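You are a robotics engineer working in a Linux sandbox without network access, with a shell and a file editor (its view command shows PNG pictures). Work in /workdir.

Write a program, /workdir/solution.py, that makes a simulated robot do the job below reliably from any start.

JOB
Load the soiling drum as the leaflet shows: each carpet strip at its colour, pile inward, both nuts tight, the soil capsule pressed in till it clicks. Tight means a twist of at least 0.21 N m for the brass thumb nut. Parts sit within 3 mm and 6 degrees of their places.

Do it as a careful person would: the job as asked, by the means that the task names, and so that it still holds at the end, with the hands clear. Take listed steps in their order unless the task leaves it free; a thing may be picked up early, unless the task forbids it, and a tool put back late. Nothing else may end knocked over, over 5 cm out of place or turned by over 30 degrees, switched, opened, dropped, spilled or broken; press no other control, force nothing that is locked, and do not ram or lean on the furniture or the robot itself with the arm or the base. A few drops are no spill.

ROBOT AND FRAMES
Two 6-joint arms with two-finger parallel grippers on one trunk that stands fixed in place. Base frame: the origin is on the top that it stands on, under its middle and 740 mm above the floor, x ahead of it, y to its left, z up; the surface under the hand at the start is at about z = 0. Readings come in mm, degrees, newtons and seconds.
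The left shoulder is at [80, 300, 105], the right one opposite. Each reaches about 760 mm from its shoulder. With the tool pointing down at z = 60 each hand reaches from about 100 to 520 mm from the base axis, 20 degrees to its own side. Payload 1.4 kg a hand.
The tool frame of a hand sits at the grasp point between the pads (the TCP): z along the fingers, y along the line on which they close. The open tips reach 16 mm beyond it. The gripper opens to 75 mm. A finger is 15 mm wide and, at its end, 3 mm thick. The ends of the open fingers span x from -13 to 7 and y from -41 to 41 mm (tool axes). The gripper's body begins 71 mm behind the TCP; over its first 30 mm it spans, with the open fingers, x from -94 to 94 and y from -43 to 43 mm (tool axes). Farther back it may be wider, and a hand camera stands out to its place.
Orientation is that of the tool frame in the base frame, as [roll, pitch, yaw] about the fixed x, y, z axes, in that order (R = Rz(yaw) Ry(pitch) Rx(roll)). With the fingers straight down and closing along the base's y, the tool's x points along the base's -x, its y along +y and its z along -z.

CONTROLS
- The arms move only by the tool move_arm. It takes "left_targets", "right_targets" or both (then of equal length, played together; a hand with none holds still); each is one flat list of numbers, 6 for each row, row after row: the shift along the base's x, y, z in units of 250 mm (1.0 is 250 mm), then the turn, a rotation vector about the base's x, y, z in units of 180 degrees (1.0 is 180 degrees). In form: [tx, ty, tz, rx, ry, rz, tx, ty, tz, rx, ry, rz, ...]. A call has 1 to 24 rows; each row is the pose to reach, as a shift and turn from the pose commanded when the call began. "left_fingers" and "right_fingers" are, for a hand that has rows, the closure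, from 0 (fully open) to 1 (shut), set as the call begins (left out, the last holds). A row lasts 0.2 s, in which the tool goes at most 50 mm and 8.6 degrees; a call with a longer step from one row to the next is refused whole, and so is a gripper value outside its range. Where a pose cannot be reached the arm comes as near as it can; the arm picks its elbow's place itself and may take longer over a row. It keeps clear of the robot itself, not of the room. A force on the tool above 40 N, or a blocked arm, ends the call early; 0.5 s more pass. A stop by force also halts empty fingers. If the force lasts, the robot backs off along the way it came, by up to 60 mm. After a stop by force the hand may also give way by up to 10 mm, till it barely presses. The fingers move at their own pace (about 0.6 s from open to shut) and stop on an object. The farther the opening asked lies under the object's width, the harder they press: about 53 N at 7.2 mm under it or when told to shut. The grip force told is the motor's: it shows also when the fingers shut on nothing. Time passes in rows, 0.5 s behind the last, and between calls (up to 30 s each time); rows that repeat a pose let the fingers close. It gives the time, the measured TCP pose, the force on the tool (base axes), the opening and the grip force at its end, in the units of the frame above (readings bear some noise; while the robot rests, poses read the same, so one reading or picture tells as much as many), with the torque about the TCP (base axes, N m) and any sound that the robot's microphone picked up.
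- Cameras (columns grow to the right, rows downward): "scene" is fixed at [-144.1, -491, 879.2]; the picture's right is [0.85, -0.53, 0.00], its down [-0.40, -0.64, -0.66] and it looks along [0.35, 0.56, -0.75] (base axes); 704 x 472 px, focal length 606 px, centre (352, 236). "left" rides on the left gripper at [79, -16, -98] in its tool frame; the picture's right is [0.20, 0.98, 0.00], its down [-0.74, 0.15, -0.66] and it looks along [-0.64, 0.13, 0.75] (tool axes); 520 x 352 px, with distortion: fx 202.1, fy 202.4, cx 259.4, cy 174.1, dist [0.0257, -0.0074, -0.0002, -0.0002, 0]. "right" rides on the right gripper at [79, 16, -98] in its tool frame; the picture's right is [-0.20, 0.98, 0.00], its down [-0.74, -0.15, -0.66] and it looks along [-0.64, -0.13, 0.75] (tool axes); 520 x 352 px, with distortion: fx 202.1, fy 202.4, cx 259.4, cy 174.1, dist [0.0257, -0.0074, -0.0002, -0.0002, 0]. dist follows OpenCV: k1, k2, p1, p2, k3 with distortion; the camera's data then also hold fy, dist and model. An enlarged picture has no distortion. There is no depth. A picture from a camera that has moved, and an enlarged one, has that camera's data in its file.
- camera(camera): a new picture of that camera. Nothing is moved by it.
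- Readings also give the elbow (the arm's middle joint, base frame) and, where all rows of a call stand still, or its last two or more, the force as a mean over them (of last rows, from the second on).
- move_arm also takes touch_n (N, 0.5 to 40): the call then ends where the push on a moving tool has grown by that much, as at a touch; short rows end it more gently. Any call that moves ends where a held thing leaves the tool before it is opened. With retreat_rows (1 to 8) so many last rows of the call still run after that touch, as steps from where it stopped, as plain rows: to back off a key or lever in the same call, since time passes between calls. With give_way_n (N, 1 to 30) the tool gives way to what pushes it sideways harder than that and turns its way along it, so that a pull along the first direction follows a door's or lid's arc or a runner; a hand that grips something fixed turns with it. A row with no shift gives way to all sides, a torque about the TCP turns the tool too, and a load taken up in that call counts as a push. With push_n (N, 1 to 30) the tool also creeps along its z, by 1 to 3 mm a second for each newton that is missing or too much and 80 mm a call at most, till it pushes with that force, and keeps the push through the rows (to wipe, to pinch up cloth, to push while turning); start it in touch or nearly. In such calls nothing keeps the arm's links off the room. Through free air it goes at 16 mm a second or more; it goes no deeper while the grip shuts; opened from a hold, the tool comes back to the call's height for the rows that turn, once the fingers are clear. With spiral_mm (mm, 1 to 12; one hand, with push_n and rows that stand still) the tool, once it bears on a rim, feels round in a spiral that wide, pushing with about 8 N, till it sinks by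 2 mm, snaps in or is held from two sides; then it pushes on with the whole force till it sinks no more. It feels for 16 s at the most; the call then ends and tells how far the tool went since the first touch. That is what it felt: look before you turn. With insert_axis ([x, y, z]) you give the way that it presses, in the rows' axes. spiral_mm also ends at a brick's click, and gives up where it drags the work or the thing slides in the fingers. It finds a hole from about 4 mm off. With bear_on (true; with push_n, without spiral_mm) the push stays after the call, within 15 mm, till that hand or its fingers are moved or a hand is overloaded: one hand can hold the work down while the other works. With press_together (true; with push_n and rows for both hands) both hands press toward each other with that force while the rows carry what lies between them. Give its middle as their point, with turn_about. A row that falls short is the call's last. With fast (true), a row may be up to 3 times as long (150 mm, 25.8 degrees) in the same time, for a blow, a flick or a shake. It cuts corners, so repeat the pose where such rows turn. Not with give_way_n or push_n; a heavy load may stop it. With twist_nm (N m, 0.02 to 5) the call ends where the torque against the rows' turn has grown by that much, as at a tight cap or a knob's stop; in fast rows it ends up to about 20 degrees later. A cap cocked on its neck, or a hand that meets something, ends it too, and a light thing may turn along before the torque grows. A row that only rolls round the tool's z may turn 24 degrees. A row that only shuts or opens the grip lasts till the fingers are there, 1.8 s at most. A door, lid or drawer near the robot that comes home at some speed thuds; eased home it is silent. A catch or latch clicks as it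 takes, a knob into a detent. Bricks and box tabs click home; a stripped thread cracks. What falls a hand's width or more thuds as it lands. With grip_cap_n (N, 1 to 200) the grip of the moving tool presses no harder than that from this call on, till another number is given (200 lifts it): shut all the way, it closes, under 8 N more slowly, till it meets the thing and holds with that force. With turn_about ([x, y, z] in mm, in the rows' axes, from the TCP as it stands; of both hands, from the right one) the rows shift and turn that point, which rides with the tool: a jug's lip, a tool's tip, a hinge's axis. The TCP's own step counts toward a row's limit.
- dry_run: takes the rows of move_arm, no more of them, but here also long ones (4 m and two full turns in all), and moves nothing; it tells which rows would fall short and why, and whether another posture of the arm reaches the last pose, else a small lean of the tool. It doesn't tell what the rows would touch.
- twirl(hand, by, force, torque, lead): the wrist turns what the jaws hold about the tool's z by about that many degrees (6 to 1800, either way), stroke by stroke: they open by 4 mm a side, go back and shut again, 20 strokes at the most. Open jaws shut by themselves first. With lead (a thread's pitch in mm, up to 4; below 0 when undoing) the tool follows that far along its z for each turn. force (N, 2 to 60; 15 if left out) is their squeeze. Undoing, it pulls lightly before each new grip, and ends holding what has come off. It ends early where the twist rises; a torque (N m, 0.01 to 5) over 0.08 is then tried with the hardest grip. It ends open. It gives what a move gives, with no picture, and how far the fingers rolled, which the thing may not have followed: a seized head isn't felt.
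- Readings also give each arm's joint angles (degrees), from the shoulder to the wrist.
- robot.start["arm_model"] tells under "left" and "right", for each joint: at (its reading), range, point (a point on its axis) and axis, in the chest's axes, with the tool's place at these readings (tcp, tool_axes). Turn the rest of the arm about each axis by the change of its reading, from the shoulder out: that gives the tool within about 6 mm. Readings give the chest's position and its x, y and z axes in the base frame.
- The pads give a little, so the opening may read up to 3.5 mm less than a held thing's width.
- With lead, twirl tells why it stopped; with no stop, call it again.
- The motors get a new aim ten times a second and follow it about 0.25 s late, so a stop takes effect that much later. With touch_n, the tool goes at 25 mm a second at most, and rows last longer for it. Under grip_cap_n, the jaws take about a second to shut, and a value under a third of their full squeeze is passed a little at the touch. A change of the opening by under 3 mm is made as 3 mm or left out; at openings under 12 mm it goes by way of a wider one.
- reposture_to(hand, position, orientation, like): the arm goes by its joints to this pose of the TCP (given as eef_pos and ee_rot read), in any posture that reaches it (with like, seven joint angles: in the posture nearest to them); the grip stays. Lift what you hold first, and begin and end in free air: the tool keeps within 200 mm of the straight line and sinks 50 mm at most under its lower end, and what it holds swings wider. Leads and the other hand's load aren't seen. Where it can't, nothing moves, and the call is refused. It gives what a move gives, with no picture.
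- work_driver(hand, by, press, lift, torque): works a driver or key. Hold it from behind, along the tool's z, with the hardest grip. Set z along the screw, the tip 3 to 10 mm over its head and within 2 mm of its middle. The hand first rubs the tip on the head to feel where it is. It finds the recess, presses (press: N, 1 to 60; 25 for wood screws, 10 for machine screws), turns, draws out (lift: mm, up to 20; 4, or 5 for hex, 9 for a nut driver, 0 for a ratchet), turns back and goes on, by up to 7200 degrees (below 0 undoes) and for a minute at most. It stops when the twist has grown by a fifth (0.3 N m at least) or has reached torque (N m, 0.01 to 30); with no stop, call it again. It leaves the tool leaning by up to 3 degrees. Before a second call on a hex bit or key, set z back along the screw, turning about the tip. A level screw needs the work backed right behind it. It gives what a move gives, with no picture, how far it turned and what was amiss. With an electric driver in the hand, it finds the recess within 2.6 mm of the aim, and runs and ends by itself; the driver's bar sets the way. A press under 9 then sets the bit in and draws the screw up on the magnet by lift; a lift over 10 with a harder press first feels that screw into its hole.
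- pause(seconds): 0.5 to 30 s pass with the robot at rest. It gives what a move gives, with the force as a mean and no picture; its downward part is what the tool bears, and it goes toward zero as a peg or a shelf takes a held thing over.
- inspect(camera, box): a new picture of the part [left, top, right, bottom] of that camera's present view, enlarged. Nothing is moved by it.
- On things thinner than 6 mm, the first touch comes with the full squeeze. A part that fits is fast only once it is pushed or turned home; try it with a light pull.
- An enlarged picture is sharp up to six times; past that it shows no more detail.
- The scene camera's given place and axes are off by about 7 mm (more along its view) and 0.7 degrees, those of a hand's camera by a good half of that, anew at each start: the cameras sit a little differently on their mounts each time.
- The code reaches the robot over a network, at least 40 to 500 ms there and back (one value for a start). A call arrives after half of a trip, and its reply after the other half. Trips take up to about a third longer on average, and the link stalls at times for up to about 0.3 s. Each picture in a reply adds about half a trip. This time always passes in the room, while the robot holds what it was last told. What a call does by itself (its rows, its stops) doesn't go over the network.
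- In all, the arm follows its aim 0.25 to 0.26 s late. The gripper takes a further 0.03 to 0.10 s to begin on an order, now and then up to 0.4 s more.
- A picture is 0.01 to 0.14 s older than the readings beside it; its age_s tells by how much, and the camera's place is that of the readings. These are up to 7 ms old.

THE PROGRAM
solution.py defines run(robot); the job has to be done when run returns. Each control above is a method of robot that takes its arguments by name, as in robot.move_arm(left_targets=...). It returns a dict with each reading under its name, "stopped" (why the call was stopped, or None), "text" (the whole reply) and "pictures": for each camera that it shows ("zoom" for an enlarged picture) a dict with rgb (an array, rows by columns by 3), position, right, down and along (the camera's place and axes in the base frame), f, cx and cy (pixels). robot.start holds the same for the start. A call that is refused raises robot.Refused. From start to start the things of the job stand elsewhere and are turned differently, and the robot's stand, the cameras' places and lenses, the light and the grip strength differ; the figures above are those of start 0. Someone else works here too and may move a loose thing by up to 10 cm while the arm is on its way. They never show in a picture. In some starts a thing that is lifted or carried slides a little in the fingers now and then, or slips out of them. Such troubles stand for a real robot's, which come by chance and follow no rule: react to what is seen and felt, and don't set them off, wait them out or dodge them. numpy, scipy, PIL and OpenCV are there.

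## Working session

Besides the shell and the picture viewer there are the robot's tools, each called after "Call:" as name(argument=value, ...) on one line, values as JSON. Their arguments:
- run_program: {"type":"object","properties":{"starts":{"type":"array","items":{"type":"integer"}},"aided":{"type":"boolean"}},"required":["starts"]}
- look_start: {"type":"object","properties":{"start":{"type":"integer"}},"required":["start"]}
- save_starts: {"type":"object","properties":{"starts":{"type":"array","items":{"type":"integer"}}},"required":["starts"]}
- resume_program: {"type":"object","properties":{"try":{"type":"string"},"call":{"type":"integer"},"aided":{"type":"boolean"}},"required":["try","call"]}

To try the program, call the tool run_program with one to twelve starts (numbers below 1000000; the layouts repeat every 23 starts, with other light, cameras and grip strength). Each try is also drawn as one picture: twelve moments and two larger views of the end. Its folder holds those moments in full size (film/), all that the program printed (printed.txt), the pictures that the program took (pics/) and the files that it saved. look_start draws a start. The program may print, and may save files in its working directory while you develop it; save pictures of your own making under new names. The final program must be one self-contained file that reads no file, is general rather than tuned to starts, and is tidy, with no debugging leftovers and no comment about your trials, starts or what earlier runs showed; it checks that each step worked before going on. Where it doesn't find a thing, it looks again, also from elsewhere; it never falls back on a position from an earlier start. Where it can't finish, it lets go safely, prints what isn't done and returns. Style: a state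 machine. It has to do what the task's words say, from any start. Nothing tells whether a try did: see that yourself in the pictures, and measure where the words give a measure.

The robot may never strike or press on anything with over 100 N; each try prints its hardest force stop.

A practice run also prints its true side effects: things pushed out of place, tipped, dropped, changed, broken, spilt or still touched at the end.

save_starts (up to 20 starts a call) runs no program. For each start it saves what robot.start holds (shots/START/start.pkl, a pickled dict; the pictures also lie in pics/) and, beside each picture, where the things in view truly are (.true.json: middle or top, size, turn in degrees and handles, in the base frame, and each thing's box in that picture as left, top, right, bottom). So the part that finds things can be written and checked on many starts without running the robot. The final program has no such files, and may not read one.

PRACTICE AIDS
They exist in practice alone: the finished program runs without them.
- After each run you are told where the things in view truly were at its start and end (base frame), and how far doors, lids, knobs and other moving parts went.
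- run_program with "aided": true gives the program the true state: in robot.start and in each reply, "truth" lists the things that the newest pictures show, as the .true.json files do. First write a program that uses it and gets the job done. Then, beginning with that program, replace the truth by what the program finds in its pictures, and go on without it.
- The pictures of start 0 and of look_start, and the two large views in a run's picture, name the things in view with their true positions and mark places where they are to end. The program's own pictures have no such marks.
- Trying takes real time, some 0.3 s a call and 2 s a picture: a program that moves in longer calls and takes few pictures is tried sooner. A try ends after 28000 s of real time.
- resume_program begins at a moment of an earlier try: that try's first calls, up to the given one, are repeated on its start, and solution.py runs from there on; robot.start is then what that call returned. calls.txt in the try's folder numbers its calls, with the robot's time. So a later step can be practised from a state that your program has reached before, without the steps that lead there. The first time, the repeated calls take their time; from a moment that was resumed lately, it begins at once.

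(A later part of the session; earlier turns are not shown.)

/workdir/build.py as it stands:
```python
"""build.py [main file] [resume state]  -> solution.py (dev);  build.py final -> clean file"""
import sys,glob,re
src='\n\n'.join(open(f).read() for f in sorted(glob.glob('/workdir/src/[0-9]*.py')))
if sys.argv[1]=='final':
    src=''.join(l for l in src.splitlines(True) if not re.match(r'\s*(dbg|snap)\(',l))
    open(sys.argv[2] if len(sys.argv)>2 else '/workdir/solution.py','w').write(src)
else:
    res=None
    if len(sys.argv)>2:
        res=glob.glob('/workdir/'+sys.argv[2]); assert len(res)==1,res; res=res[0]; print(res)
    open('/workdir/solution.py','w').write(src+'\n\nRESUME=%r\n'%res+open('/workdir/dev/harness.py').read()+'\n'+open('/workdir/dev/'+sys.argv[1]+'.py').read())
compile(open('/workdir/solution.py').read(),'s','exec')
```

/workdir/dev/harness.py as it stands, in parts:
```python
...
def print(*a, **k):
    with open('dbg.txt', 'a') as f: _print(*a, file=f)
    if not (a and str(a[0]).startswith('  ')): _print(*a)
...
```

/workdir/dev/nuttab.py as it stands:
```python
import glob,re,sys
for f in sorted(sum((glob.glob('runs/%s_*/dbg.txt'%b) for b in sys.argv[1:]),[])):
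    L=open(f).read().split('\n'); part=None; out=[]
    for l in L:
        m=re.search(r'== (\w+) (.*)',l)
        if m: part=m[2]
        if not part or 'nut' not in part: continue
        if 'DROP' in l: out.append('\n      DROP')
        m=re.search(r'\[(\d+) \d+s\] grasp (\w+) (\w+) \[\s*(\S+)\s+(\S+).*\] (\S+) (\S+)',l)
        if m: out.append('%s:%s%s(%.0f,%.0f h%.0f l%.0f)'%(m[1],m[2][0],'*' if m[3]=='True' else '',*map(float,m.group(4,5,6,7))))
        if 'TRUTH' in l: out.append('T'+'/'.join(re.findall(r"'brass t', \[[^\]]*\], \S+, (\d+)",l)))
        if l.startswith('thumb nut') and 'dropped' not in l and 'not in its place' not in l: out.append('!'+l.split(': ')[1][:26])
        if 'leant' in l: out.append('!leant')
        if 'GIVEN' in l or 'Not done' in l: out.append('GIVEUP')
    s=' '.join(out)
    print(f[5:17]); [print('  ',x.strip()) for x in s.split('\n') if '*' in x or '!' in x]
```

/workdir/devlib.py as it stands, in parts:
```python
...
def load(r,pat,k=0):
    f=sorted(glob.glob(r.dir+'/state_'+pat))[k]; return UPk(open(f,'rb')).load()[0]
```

```bash
cd /workdir && python3 dev/nuttab.py 063 | cut -c1-330; awk '/== find thumb nut 1/{p=1} p' runs/063_start462/dbg.txt | grep -v "every row\|would fall\|stops so far\|ways\|drum left\|stroke\|hold\|aim" | cut -c1-190 | tail -120
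```

```text
063_start461
   DROP 226:l(136,27 h-48 l8) T0/90 339:l*(251,-275 h-86 l38) T0/90 369:l(237,-146 h-70 l8) T0/0
   DROP 397:r*(309,-363 h-73 l36) T0/90 !it is no longer where it w 420:r*(309,-358 h-69 l24) T0/90 448:l(225,-232 h-74 l24) T0/0
   DROP 474:r*(405,-440 h-18 l12) T0/90 501:l*(225,-209 h-86 l38) T0/90 529:l(175,-168 h-78 l8) T0/0
063_start462
   DROP 186:l(196,-244 h-77 l24) T0/57 !it is no longer where it w 200:r*(198,-250 h97 l24) T0/57 229:l(203,-162 h-74 l8) T0/0
   DROP 257:l(150,39 h-103 l0) T0/57 365:r*(266,-287 h-63 l24) T0/57 392:l(217,-222 h-74 l24) T0/0
   DROP 419:r*(299,-344 h-95 l38) T0/180 449:r*(224,-229 h-62 l36) T0/90 478:l(179,-168 h-77 l8) T0/0
   DROP 504:r*(165,-346 h-29 l36) T0/90 532:r*(226,-224 h-63 l24) T0/90 560:l(186,-170 h-76 l8) T0/0
063_start463
063_start464
063_start465
   203:r*(93,7 h-30 l0) T0/0 230:l(167,-70 h-75 l8) T0/0
063_start466
063_start467
   DROP 391:r*(193,-19 h137 l38) T180/0 421:r*(231,-81 h-39 l36) T90/0 449:l(166,-41 h-72 l8) T0/0
063_start468
   DROP 246:l(201,-85 h-39 l8) T0/90 364:l*(124,-18 h13 l0) T0/90 390:l*(186,-63 h-160 l0) T0/90 418:r*(115,-105 h8 l24) T0/57 !leant !leant !leant 447:r*(222,-127 h92 l38) T0/180 477:r*(157,-83 h156 l24) T0/90 505:l(218,-120 h-69 l8) T0/0
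   DROP 596:l(525,508 h24 l16) T0/57 !it is no longer where it w 644:r*(319,-21 h-78 l36) T0/57 687:r*(242,-86 h143 l24) T0/57 714:l(180,-43 h-70 l8) T0/0
063_start469
063_start470
   DROP 224:l(208,-78 h-38 l8) T0/180 351:r*(183,-154 h102 l38) T0/180 379:r*(232,-214 h-47 l36) T0/90 406:l(164,-153 h-77 l8) T0/0
   DROP !it cannot be gripped where T0/90 !it cannot be gripped where T0/90 !it cannot be gripped where T0/90 !it cannot be gripped where T0/90 !it cannot be gripped where T0/90 !it cannot be gripped where T0/90 !it cannot be gripped where T0/90 !it cannot be gripped where T0/90 !it cannot be gripped where T0/90 !it cannot be gr
063_start474
   DROP 237:l(224,-59 h-34 l8) T0/0 352:l(86,9 h-174 l32) T0/0 !the fingers met something 374:l(86,10 h-173 l24) T0/0
   DROP !it cannot be gripped where T180/0 !it cannot be gripped where T180/0 !it cannot be gripped where T180/0 !it cannot be gripped where T180/0 !it cannot be gripped where T180/0 !it cannot be gripped where T180/0 !it cannot be gripped where T180/0 !it cannot be gripped where T180/0 !it cannot be gripped where T180/0 !it can
063_start478
   DROP 447:r*(98,12 h-18 l0) T0/0 476:l(187,-61 h-71 l8) T0/0
   DROP 499:r*(255,-94 h-7 l24) T57/0 !leant !leant !leant 529:r*(257,-112 h85 l0) T90/0 557:l*(243,-166 h-73 l38) T90/0 582:l(175,-159 h-76 l8) T0/0
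  [235 368s] fit thumb nut 1 [ 200.32 -158.59   -0.01    0.41    0.36   -0.11] [-1.52  2.42  0.11] 86 0.88
  [239 374s] take thumb nut 1 26.7 [ 0.19  0.3   0.13 -0.38 -0.08 -0.02]
   [242] left hand out of reach, approached as far as the arm can: row 2 (row 2: joint 4 at its end (1 is at the shoulder); short by 12.0 mm and 0.0 degrees)
   [242] heard: thud
DROP thumb nut 1 125 after 4
thumb nut 1, place: dropped
  [243 381s] == recover thumb nut 1
  [246 385s] == find thumb nut 1
  [250 390s] fit thumb nut 1 [ 258.76 -284.52    0.18   -0.02   -0.     -0.  ] [-4.92  8.21  0.18] 22 0.22
  [253 394s] fit thumb nut 1 [ 259.19 -275.64    6.53   29.4    48.45  -57.59] [-8.55 18.83  6.53] 114 0.85
  [254 394s] fit thumb nut 1 [149.78  38.98   0.98  -0.04   0.09  -1.27] [-1.91  3.21  0.98] 91 0.93
  [257 394s] grasp left False [149.78  38.98  22.88] -102.63854831781184 0.0
  [257 394s] TRUTH [('brass t', [157.0, 48.0, 10.0], -60, 0), ('brass t', [281.0, -267.0, 12.0], 16, 57), ('soil ca', [240.0, 440.0, 34.0], -90, 0)]
  [257 394s] == pick thumb nut 1
  [261 405s] fit thumb nut 1 [151.16  39.7   -0.71   0.14   0.     0.89] [ 1.37  0.76 -1.7 ] 79 0.81
  [263 406s] fit thumb nut 1 [150.05  40.76   1.32   0.63   0.37   0.89] [-1.1   1.07  2.04] 75 0.77
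  [267 412s] take thumb nut 1 26.7 [ 0.15 -0.45 -0.99  0.03  0.04  0.03]
  [268 414s] == place thumb nut 1
  [272 418s] stud [-0.67  1.05] 0.86
  [273 418s] held [-0.27 -0.8  -1.07  0.63  1.06  0.  ] 0.57 26.7
  [278 424s] held [-0.27  0.29  0.36  0.15  0.67  0.  ] 0.68 26.7
  [278 424s] now [  0.57  -0.78 113.47  -0.42   0.5   46.74]
  [280 428s] == check thumb nut 1
  [285 432s] nut [  0.1    0.72 106.14   1.34   1.18   0.  ] 0.88
  [285 432s] == secure thumb nut 1
   [342] stopped: stopped in row 12 (left hand): the torque grew by the amount asked; the commanded pose is now the measured one
   [342] stopped in row 12 (left hand): the torque grew by the amount asked; the commanded pose is now the measured one
   [347] stopped: stopped in row 9 (left hand): the torque grew by the amount asked; the commanded pose is now the measured one
   [347] stopped in row 9 (left hand): the torque grew by the amount asked; the commanded pose is now the measured one
  [347 570s] tighten thumb nut 1 20.393746320923498 [0.11, -0.09, -0.03] stopped in row 9 (left hand): the torque grew by t
   [353] stopped: stopped in row 6 (left hand): the torque grew by the amount asked; the commanded pose is now the measured one
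   [353] stopped in row 6 (left hand): the torque grew by the amount asked; the commanded pose is now the measured one
  [353 579s] tighten thumb nut 1 11.099792712285193 [-0.18, -0.32, 0.03] stopped in row 6 (left hand): the torque grew by t
  [359 588s] nut [ -0.09   0.92 101.32   1.11   0.62  -0.  ] 0.93
  [359 588s] == find thumb nut 2
  [363 592s] fit thumb nut 2 [ 259.7  -273.56    6.43   30.     48.64  -58.23] [-7.13 17.9   6.43] 107 0.8
  [365 598s] grasp right True [ 266.44 -286.93   22.73] -63.27080643560891 24.0
  [365 598s] TRUTH [('brass t', [295.0, 197.0, 112.0], -82, 0), ('brass t', [281.0, -267.0, 12.0], 16, 57), ('soil ca', [240.0, 440.0, 34.0], -90, 0)]
  [365 598s] == draw_out thumb nut 2
  [368 600s] place [ 218.54 -227.5    21.66]
  [373 608s] fit thumb nut 2 [ 259.14 -274.82    7.17   30.01   48.52  -58.46] [-0.1  -1.07  1.14] 79 0.7
  [375 610s] fit thumb nut 2 [ 259.1  -274.88    9.     30.15   48.66  -58.49] [-1.46 -0.06  1.1 ] 85 0.74
  [378 615s] take thumb nut 2 25.4 [-0.61 -0.78 -0.13 -0.24  0.3   0.17]
   [383] stopped: stopped in row 11 (right hand): the force on the tool changed by as much as was asked; the commanded pose now lies on the row's line, as far along as the tool got
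   [383] stopped in row 11 (right hand): the force on the tool changed by as much as was asked; the commanded pose now lies on the row's line, as far along as the tool got
  [385 632s] == find thumb nut 2
  [391 642s] fit thumb nut 2 [ 217.87 -225.33    0.48   -0.21    0.      0.  ] [-1.36  5.84  0.48] 82 0.84
  [392 642s] grasp left False [ 216.98 -222.2    21.69] -74.09862835380576 24.0
  [392 642s] TRUTH [('brass t', [295.0, 197.0, 112.0], -82, 0), ('brass t', [233.0, -212.0, 10.0], 140, 0), ('soil ca', [240.0, 440.0, 34.0], -90, 0)]
  [392 642s] == pick thumb nut 2
  [396 652s] fit thumb nut 2 [ 218.29 -225.26    0.27   -0.01    0.13    0.02] [ 0.42  0.07 -0.21] 75 0.77
  [398 654s] fit thumb nut 2 [ 217.86 -223.31    2.34    0.19    0.53    0.03] [-0.43  1.95  2.06] 80 0.82
  [402 660s] take thumb nut 2 26.1 [-1.13  0.13  0.55 -0.01  0.25 -0.18]
   [405] left hand out of reach, approached as far as the arm can: row 1 (row 1: the arm can't take that pose from this posture; short by 10.0 mm and 0.0 degrees)
   [405] heard: thud
DROP thumb nut 2 104 after 1
thumb nut 2, place: dropped
  [406 667s] == recover thumb nut 2
  [409 671s] == find thumb nut 2
  [413 676s] fit thumb nut 2 [416.91 207.    -0.11   0.02   0.03   0.  ] [-4.19  3.49 -0.11] 17 0.23
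  [414 676s] fit thumb nut 2 [388.26 208.42  -0.02   0.03  -0.03   0.  ] [-2.26  3.27 -0.02] 22 0.31
  [417 682s] fit thumb nut 2 [ 298.34 -349.25   19.59   -8.09 -179.54    0.15] [ 1.77 -4.44 19.59] 112 0.84
  [419 689s] grasp right True [ 298.77 -343.75   19.59] -95.16030270785816 38.0
  [419 689s] TRUTH [('brass t', [295.0, 197.0, 112.0], -82, 0), ('brass t', [317.0, -328.0, 10.0], -50, 180), ('soil ca', [240.0, 440.0, 34.0], -90, 0)]
  [419 689s] == draw_out thumb nut 2
  [422 691s] place [ 217.73 -218.43   24.25]
  [427 701s] fit thumb nut 2 [ 295.25 -348.24   20.95    0.72 -179.96   -0.05] [ 3.17  0.73 -1.35] 69 0.51
  [429 702s] fit thumb nut 2 [ 297.32 -344.03   23.55    4.46 -179.82    0.28] [-2.1   4.19 -2.6 ] 100 0.75
  [433 708s] take thumb nut 2 26.4 [-0.8   0.27 -0.96  0.04 -0.02 -0.18]
  [441 728s] == find thumb nut 2
  [447 739s] fit thumb nut 2 [ 214.9  -212.04   13.64   48.61   80.3   -48.5 ] [-7.9  19.04 13.64] 114 0.85
  [449 745s] grasp right True [ 223.8  -229.04   20.89] -62.381613893666874 35.99999999999997
  [449 745s] TRUTH [('brass t', [295.0, 197.0, 112.0], -82, 0), ('brass t', [234.0, -208.0, 13.0], -150, 90), ('soil ca', [240.0, 440.0, 34.0], -90, 0)]
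  [449 745s] == draw_out thumb nut 2
  [452 747s] place [ 180.31 -168.72   22.71]
  [457 756s] fit thumb nut 2 [ 213.69 -212.08   14.2    48.71   80.47  -48.44] [-0.56 -1.09 -0.52] 58 0.72
  [459 757s] fit thumb nut 2 [ 213.9  -212.29   15.04   48.84   80.77  -48.29] [-0.84  0.08  0.27] 53 0.54
  [464 764s] take thumb nut 2 25.1 [ 0.15 -0.59 -0.46  0.07  0.24 -0.02]
  [471 781s] == find thumb nut 2
  [477 792s] fit thumb nut 2 [ 179.49 -169.49    0.18   -0.04   -0.01    0.  ] [-0.59  4.94  0.18] 85 0.87
  [478 792s] grasp left False [ 179.23 -168.41   22.  ] -76.67445750701103 7.999999999999972
  [478 792s] TRUTH [('brass t', [295.0, 197.0, 112.0], -82, 0), ('brass t', [193.0, -157.0, 10.0], 72, 0), ('soil ca', [240.0, 440.0, 34.0], -90, 0)]
  [478 792s] == pick thumb nut 2
  [482 802s] fit thumb nut 2 [ 179.62 -167.64    0.06    0.08    0.06    0.01] [ 0.14  1.86 -0.12] 82 0.84
  [484 803s] fit thumb nut 2 [ 178.76 -166.34    1.85    0.4     0.24   -0.  ] [-0.87  1.3   1.79] 88 0.9
  [490 812s] take thumb nut 2 26.1 [ 0.12 -0.15  2.27 -0.24 -0.03  0.15]
   [493] left hand out of reach, approached as far as the arm can: row 2 (row 2: joint 4 at its end (1 is at the shoulder); short by 6.0 mm and 0.0 degrees)
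   [493] heard: thud
DROP thumb nut 2 138 after 4
thumb nut 2, place: dropped
  [494 818s] == recover thumb nut 2
  [497 823s] == find thumb nut 2
  [501 828s] fit thumb nut 2 [ 172.67 -350.19   13.83 -111.2    28.4   111.26] [ 9.83  2.05 13.83] 92 0.81
  [504 833s] grasp right True [ 165.12 -346.06   21.11] -28.651362265885965 35.99999999999997
  [504 833s] TRUTH [('brass t', [295.0, 197.0, 112.0], -82, 0), ('brass t', [183.0, -332.0, 13.0], -116, 90), ('soil ca', [240.0, 440.0, 34.0], -90, 0)]
  [504 833s] == draw_out thumb nut 2
  [507 836s] place [ 217.73 -218.43   21.23]
  [512 843s] fit thumb nut 2 [ 171.   -347.     14.81 -112.3    28.07  111.  ] [-0.98 -2.    2.99] 53 0.64
  [514 845s] fit thumb nut 2 [ 171.21 -347.25   16.13 -112.76   28.17  110.63] [-1.32  0.13 -0.32] 50 0.62
  [517 850s] take thumb nut 2 25.4 [ 0.5  -0.1  -0.04 -0.03 -0.07  0.08]
  [524 867s] == find thumb nut 2
  [530 879s] fit thumb nut 2 [ 218.21 -208.81   13.57   49.42   80.08  -49.17] [-7.64 18.73 13.57] 111 0.83
  [532 885s] grasp right True [ 226.09 -224.5    21.73] -63.33387313460634 24.0
  [532 885s] TRUTH [('brass t', [295.0, 197.0, 112.0], -82, 0), ('brass t', [237.0, -205.0, 13.0], 29, 90), ('soil ca', [240.0, 440.0, 34.0], -90, 0)]
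  [532 885s] == draw_out thumb nut 2
  [535 887s] place [ 182.62 -168.09   23.2 ]
  [540 896s] fit thumb nut 2 [ 217.11 -209.62   13.34   50.     79.    -50.44] [ 0.22 -1.35  0.23] 66 0.65
  [542 897s] fit thumb nut 2 [ 216.9  -210.24   12.74   50.68   79.24  -50.7 ] [ 0.61 -0.46  0.46] 59 0.58
  [545 902s] take thumb nut 2 25.1 [-0.68  0.79 -0.35  0.22  0.35 -0.31]
  [553 921s] == find thumb nut 2
  [559 933s] fit thumb nut 2 [ 186.38 -170.67    0.19   -0.06    0.      0.  ] [-0.7   4.92  0.19] 82 0.84
  [560 933s] grasp left False [ 186.11 -169.59   22.01] -75.91212711804835 7.999999999999972
  [560 933s] TRUTH [('brass t', [295.0, 197.0, 112.0], -82, 0), ('brass t', [199.0, -159.0, 10.0], -172, 0), ('soil ca', [240.0, 440.0, 34.0], -90, 0)]
  [560 933s] == pick thumb nut 2
  [564 942s] fit thumb nut 2 [ 184.81 -169.51    0.48    0.05    0.04    0.01] [-1.57  1.16  0.29] 83 0.85
  [566 944s] fit thumb nut 2 [ 184.24 -168.68    1.54    0.28    0.28   -0.03] [-0.57  0.83  1.06] 85 0.87
  [572 952s] take thumb nut 2 26.4 [-0.99 -0.39  3.19 -0.19  0.13 -0.08]
DONE after 4
  [579 965s] == leave thumb nut 2
real 1555 s cpu 81 s calls 581 robot 973 s
```

```bash
cd /workdir && python3 - <<'E'
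import pickle,glob,numpy as np
for d in ['063_start462','063_start461','063_start478']:
    log=pickle.load(open('runs/%s/log.pkl'%d,'rb'))
    calls=[e for e in log if e[0]=='call' and 'left_width' in e[4]]
    print(d)
    for a,b in zip(calls,calls[1:]):
        if b[1]<170: continue
        for s in ('left','right'):
            if 22<a[4][s+'_width']<31 and (b[3].get(s+'_fingers',1)<0.7):
                nuts=lambda e:[(np.round(t['centre']).tolist(),round(t['tilt'])) for t in e[4].get('truth',[]) if 'nut' in t['name'] and t['centre'][2]!=112]
                if a[4][s+'_eef_pos'][2]>100 and abs(a[4][s+'_eef_pos'][1]-190)<40: continue
                print('  ',b[1],s,np.round(a[4][s+'_eef_pos']),np.round(b[4][s+'_eef_pos'][2]),nuts(a),nuts(b),b[4].get('heard'))
E
```

```text
063_start462
   177 left [ 205. -140.  171.] 185.0 [([157.0, 48.0, 10.0], 0), ([207.0, -139.0, 153.0], 10)] [([157.0, 48.0, 10.0], 0), ([213.0, -233.0, 15.0], 73)] None
   221 right [ 211. -144.   19.] 18.0 [([157.0, 48.0, 10.0], 0), ([215.0, -150.0, 12.0], 3)] [([157.0, 48.0, 10.0], 0), ([215.0, -150.0, 10.0], 0)] None
   242 left [ 211. -153.  169.] 192.0 [([157.0, 48.0, 10.0], 0), ([214.0, -153.0, 152.0], 14)] [([157.0, 48.0, 10.0], 0), ([253.0, -280.0, 19.0], 104)] thud
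   384 right [ 232. -212.   26.] 26.0 [([233.0, -212.0, 10.0], 2)] [([233.0, -212.0, 10.0], 0)] None
   405 left [ 233. -213.  150.] 151.0 [([234.0, -213.0, 130.0], 6)] [([319.0, -329.0, 11.0], 177)] thud
   440 right [ 228. -201.   23.] 22.0 [([239.0, -210.0, 16.0], 107)] [([234.0, -208.0, 13.0], 90)] None
   470 right [ 190. -154.   28.] 27.0 [([192.0, -154.0, 12.0], 14)] [([193.0, -157.0, 10.0], 0)] None
   493 left [ 193. -161.  183.] 208.0 [([195.0, -162.0, 162.0], 16)] [([235.0, -320.0, 17.0], 109)] thud
   523 right [ 228. -201.   18.] 18.0 [([236.0, -204.0, 15.0], 90)] [([237.0, -205.0, 13.0], 90)] None
   552 right [ 194. -154.   26.] 25.0 [([196.0, -155.0, 14.0], 27)] [([199.0, -159.0, 10.0], 0)] None
   578 left [ 195. -165.   32.] 32.0 [([197.0, -159.0, 11.0], 0)] [([197.0, -159.0, 10.0], 0)] None
063_start461
   186 left [130.  30. 180.] 220.0 [([136.0, 40.0, 165.0], 0), ([239.0, -129.0, 10.0], 0)] [([136.0, 40.0, 10.0], 0), ([239.0, -129.0, 10.0], 0)] thud
   211 left [ 233. -140.  140.] 146.0 [([136.0, 40.0, 10.0], 0), ([239.0, -129.0, 123.0], 5)] [([136.0, 40.0, 10.0], 0), ([254.0, -264.0, 13.0], 89)] thud
   362 left [ 227. -142.   29.] 28.0 [([235.0, -134.0, 15.0], 16)] [([238.0, -133.0, 10.0], 0)] None
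   381 left [ 229. -143.  180.] 189.0 [([236.0, -134.0, 157.0], 11)] [([314.0, -330.0, 13.0], 90)] thud
   440 right [ 232. -217.   24.] 24.0 [([231.0, -216.0, 13.0], 29)] [([231.0, -221.0, 10.0], 0)] None
   463 left [ 219. -228.  140.] 146.0 [([228.0, -220.0, 117.0], 5)] [([398.0, -414.0, 13.0], 47)] thud
   493 right [ 232. -217.   26.] 25.0 [([231.0, -216.0, 13.0], 39)] [([230.0, -204.0, 13.0], 90)] None
   521 left [ 166. -164.   30.] 29.0 [([174.0, -156.0, 12.0], 16)] [([178.0, -155.0, 10.0], 0)] None
   545 left [ 169. -166.   33.] 32.0 [([179.0, -154.0, 10.0], 0)] [([179.0, -154.0, 10.0], 0)] None
063_start478
   251 left [196. -36. 181.] 197.0 [([93.0, 34.0, 10.0], 0), ([203.0, -27.0, 169.0], 0)] [([93.0, 34.0, 10.0], 0), ([203.0, -26.0, 10.0], 0)] None
   272 left [194. -33. 140.] 186.0 [([93.0, 34.0, 10.0], 0), ([202.0, -23.0, 113.0], 0)] [([93.0, 34.0, 10.0], 0), ([203.0, -24.0, 10.0], 0)] thud
   416 left [83. 21. 93.] 135.0 [([92.0, 33.0, 78.0], 0)] [([92.0, 33.0, 10.0], 0)] None
   468 right [185. -54.  25.] 25.0 [([179.0, -46.0, 10.0], 1)] [([179.0, -46.0, 10.0], 0)] None
   519 right [ 249. -130.   38.] 38.0 [([243.0, -125.0, 20.0], 10)] [([247.0, -102.0, 13.0], 90)] None
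   549 right [ 235. -176.   21.] 21.0 [([235.0, -169.0, 16.0], 53)] [([233.0, -161.0, 13.0], 90)] None
   575 left [ 155. -152.   24.] 24.0 [([160.0, -143.0, 12.0], 16)] [([162.0, -142.0, 10.0], 0)] None
   599 left [ 152. -156.   30.] 30.0 [([160.0, -143.0, 13.0], 0)] [([160.0, -143.0, 10.0], 0)] None
```

```bash
cd /workdir && cp -r src src_064 && python3 build.py final && cp solution.py final_064.py && python3 dev/lint.py solution.py; awk 'length>120' solution.py; grep -n "dbg\|snap(\|truth\|open(" solution.py
```

```text
unused local spots 1409 {'view'}
2441 lines
```

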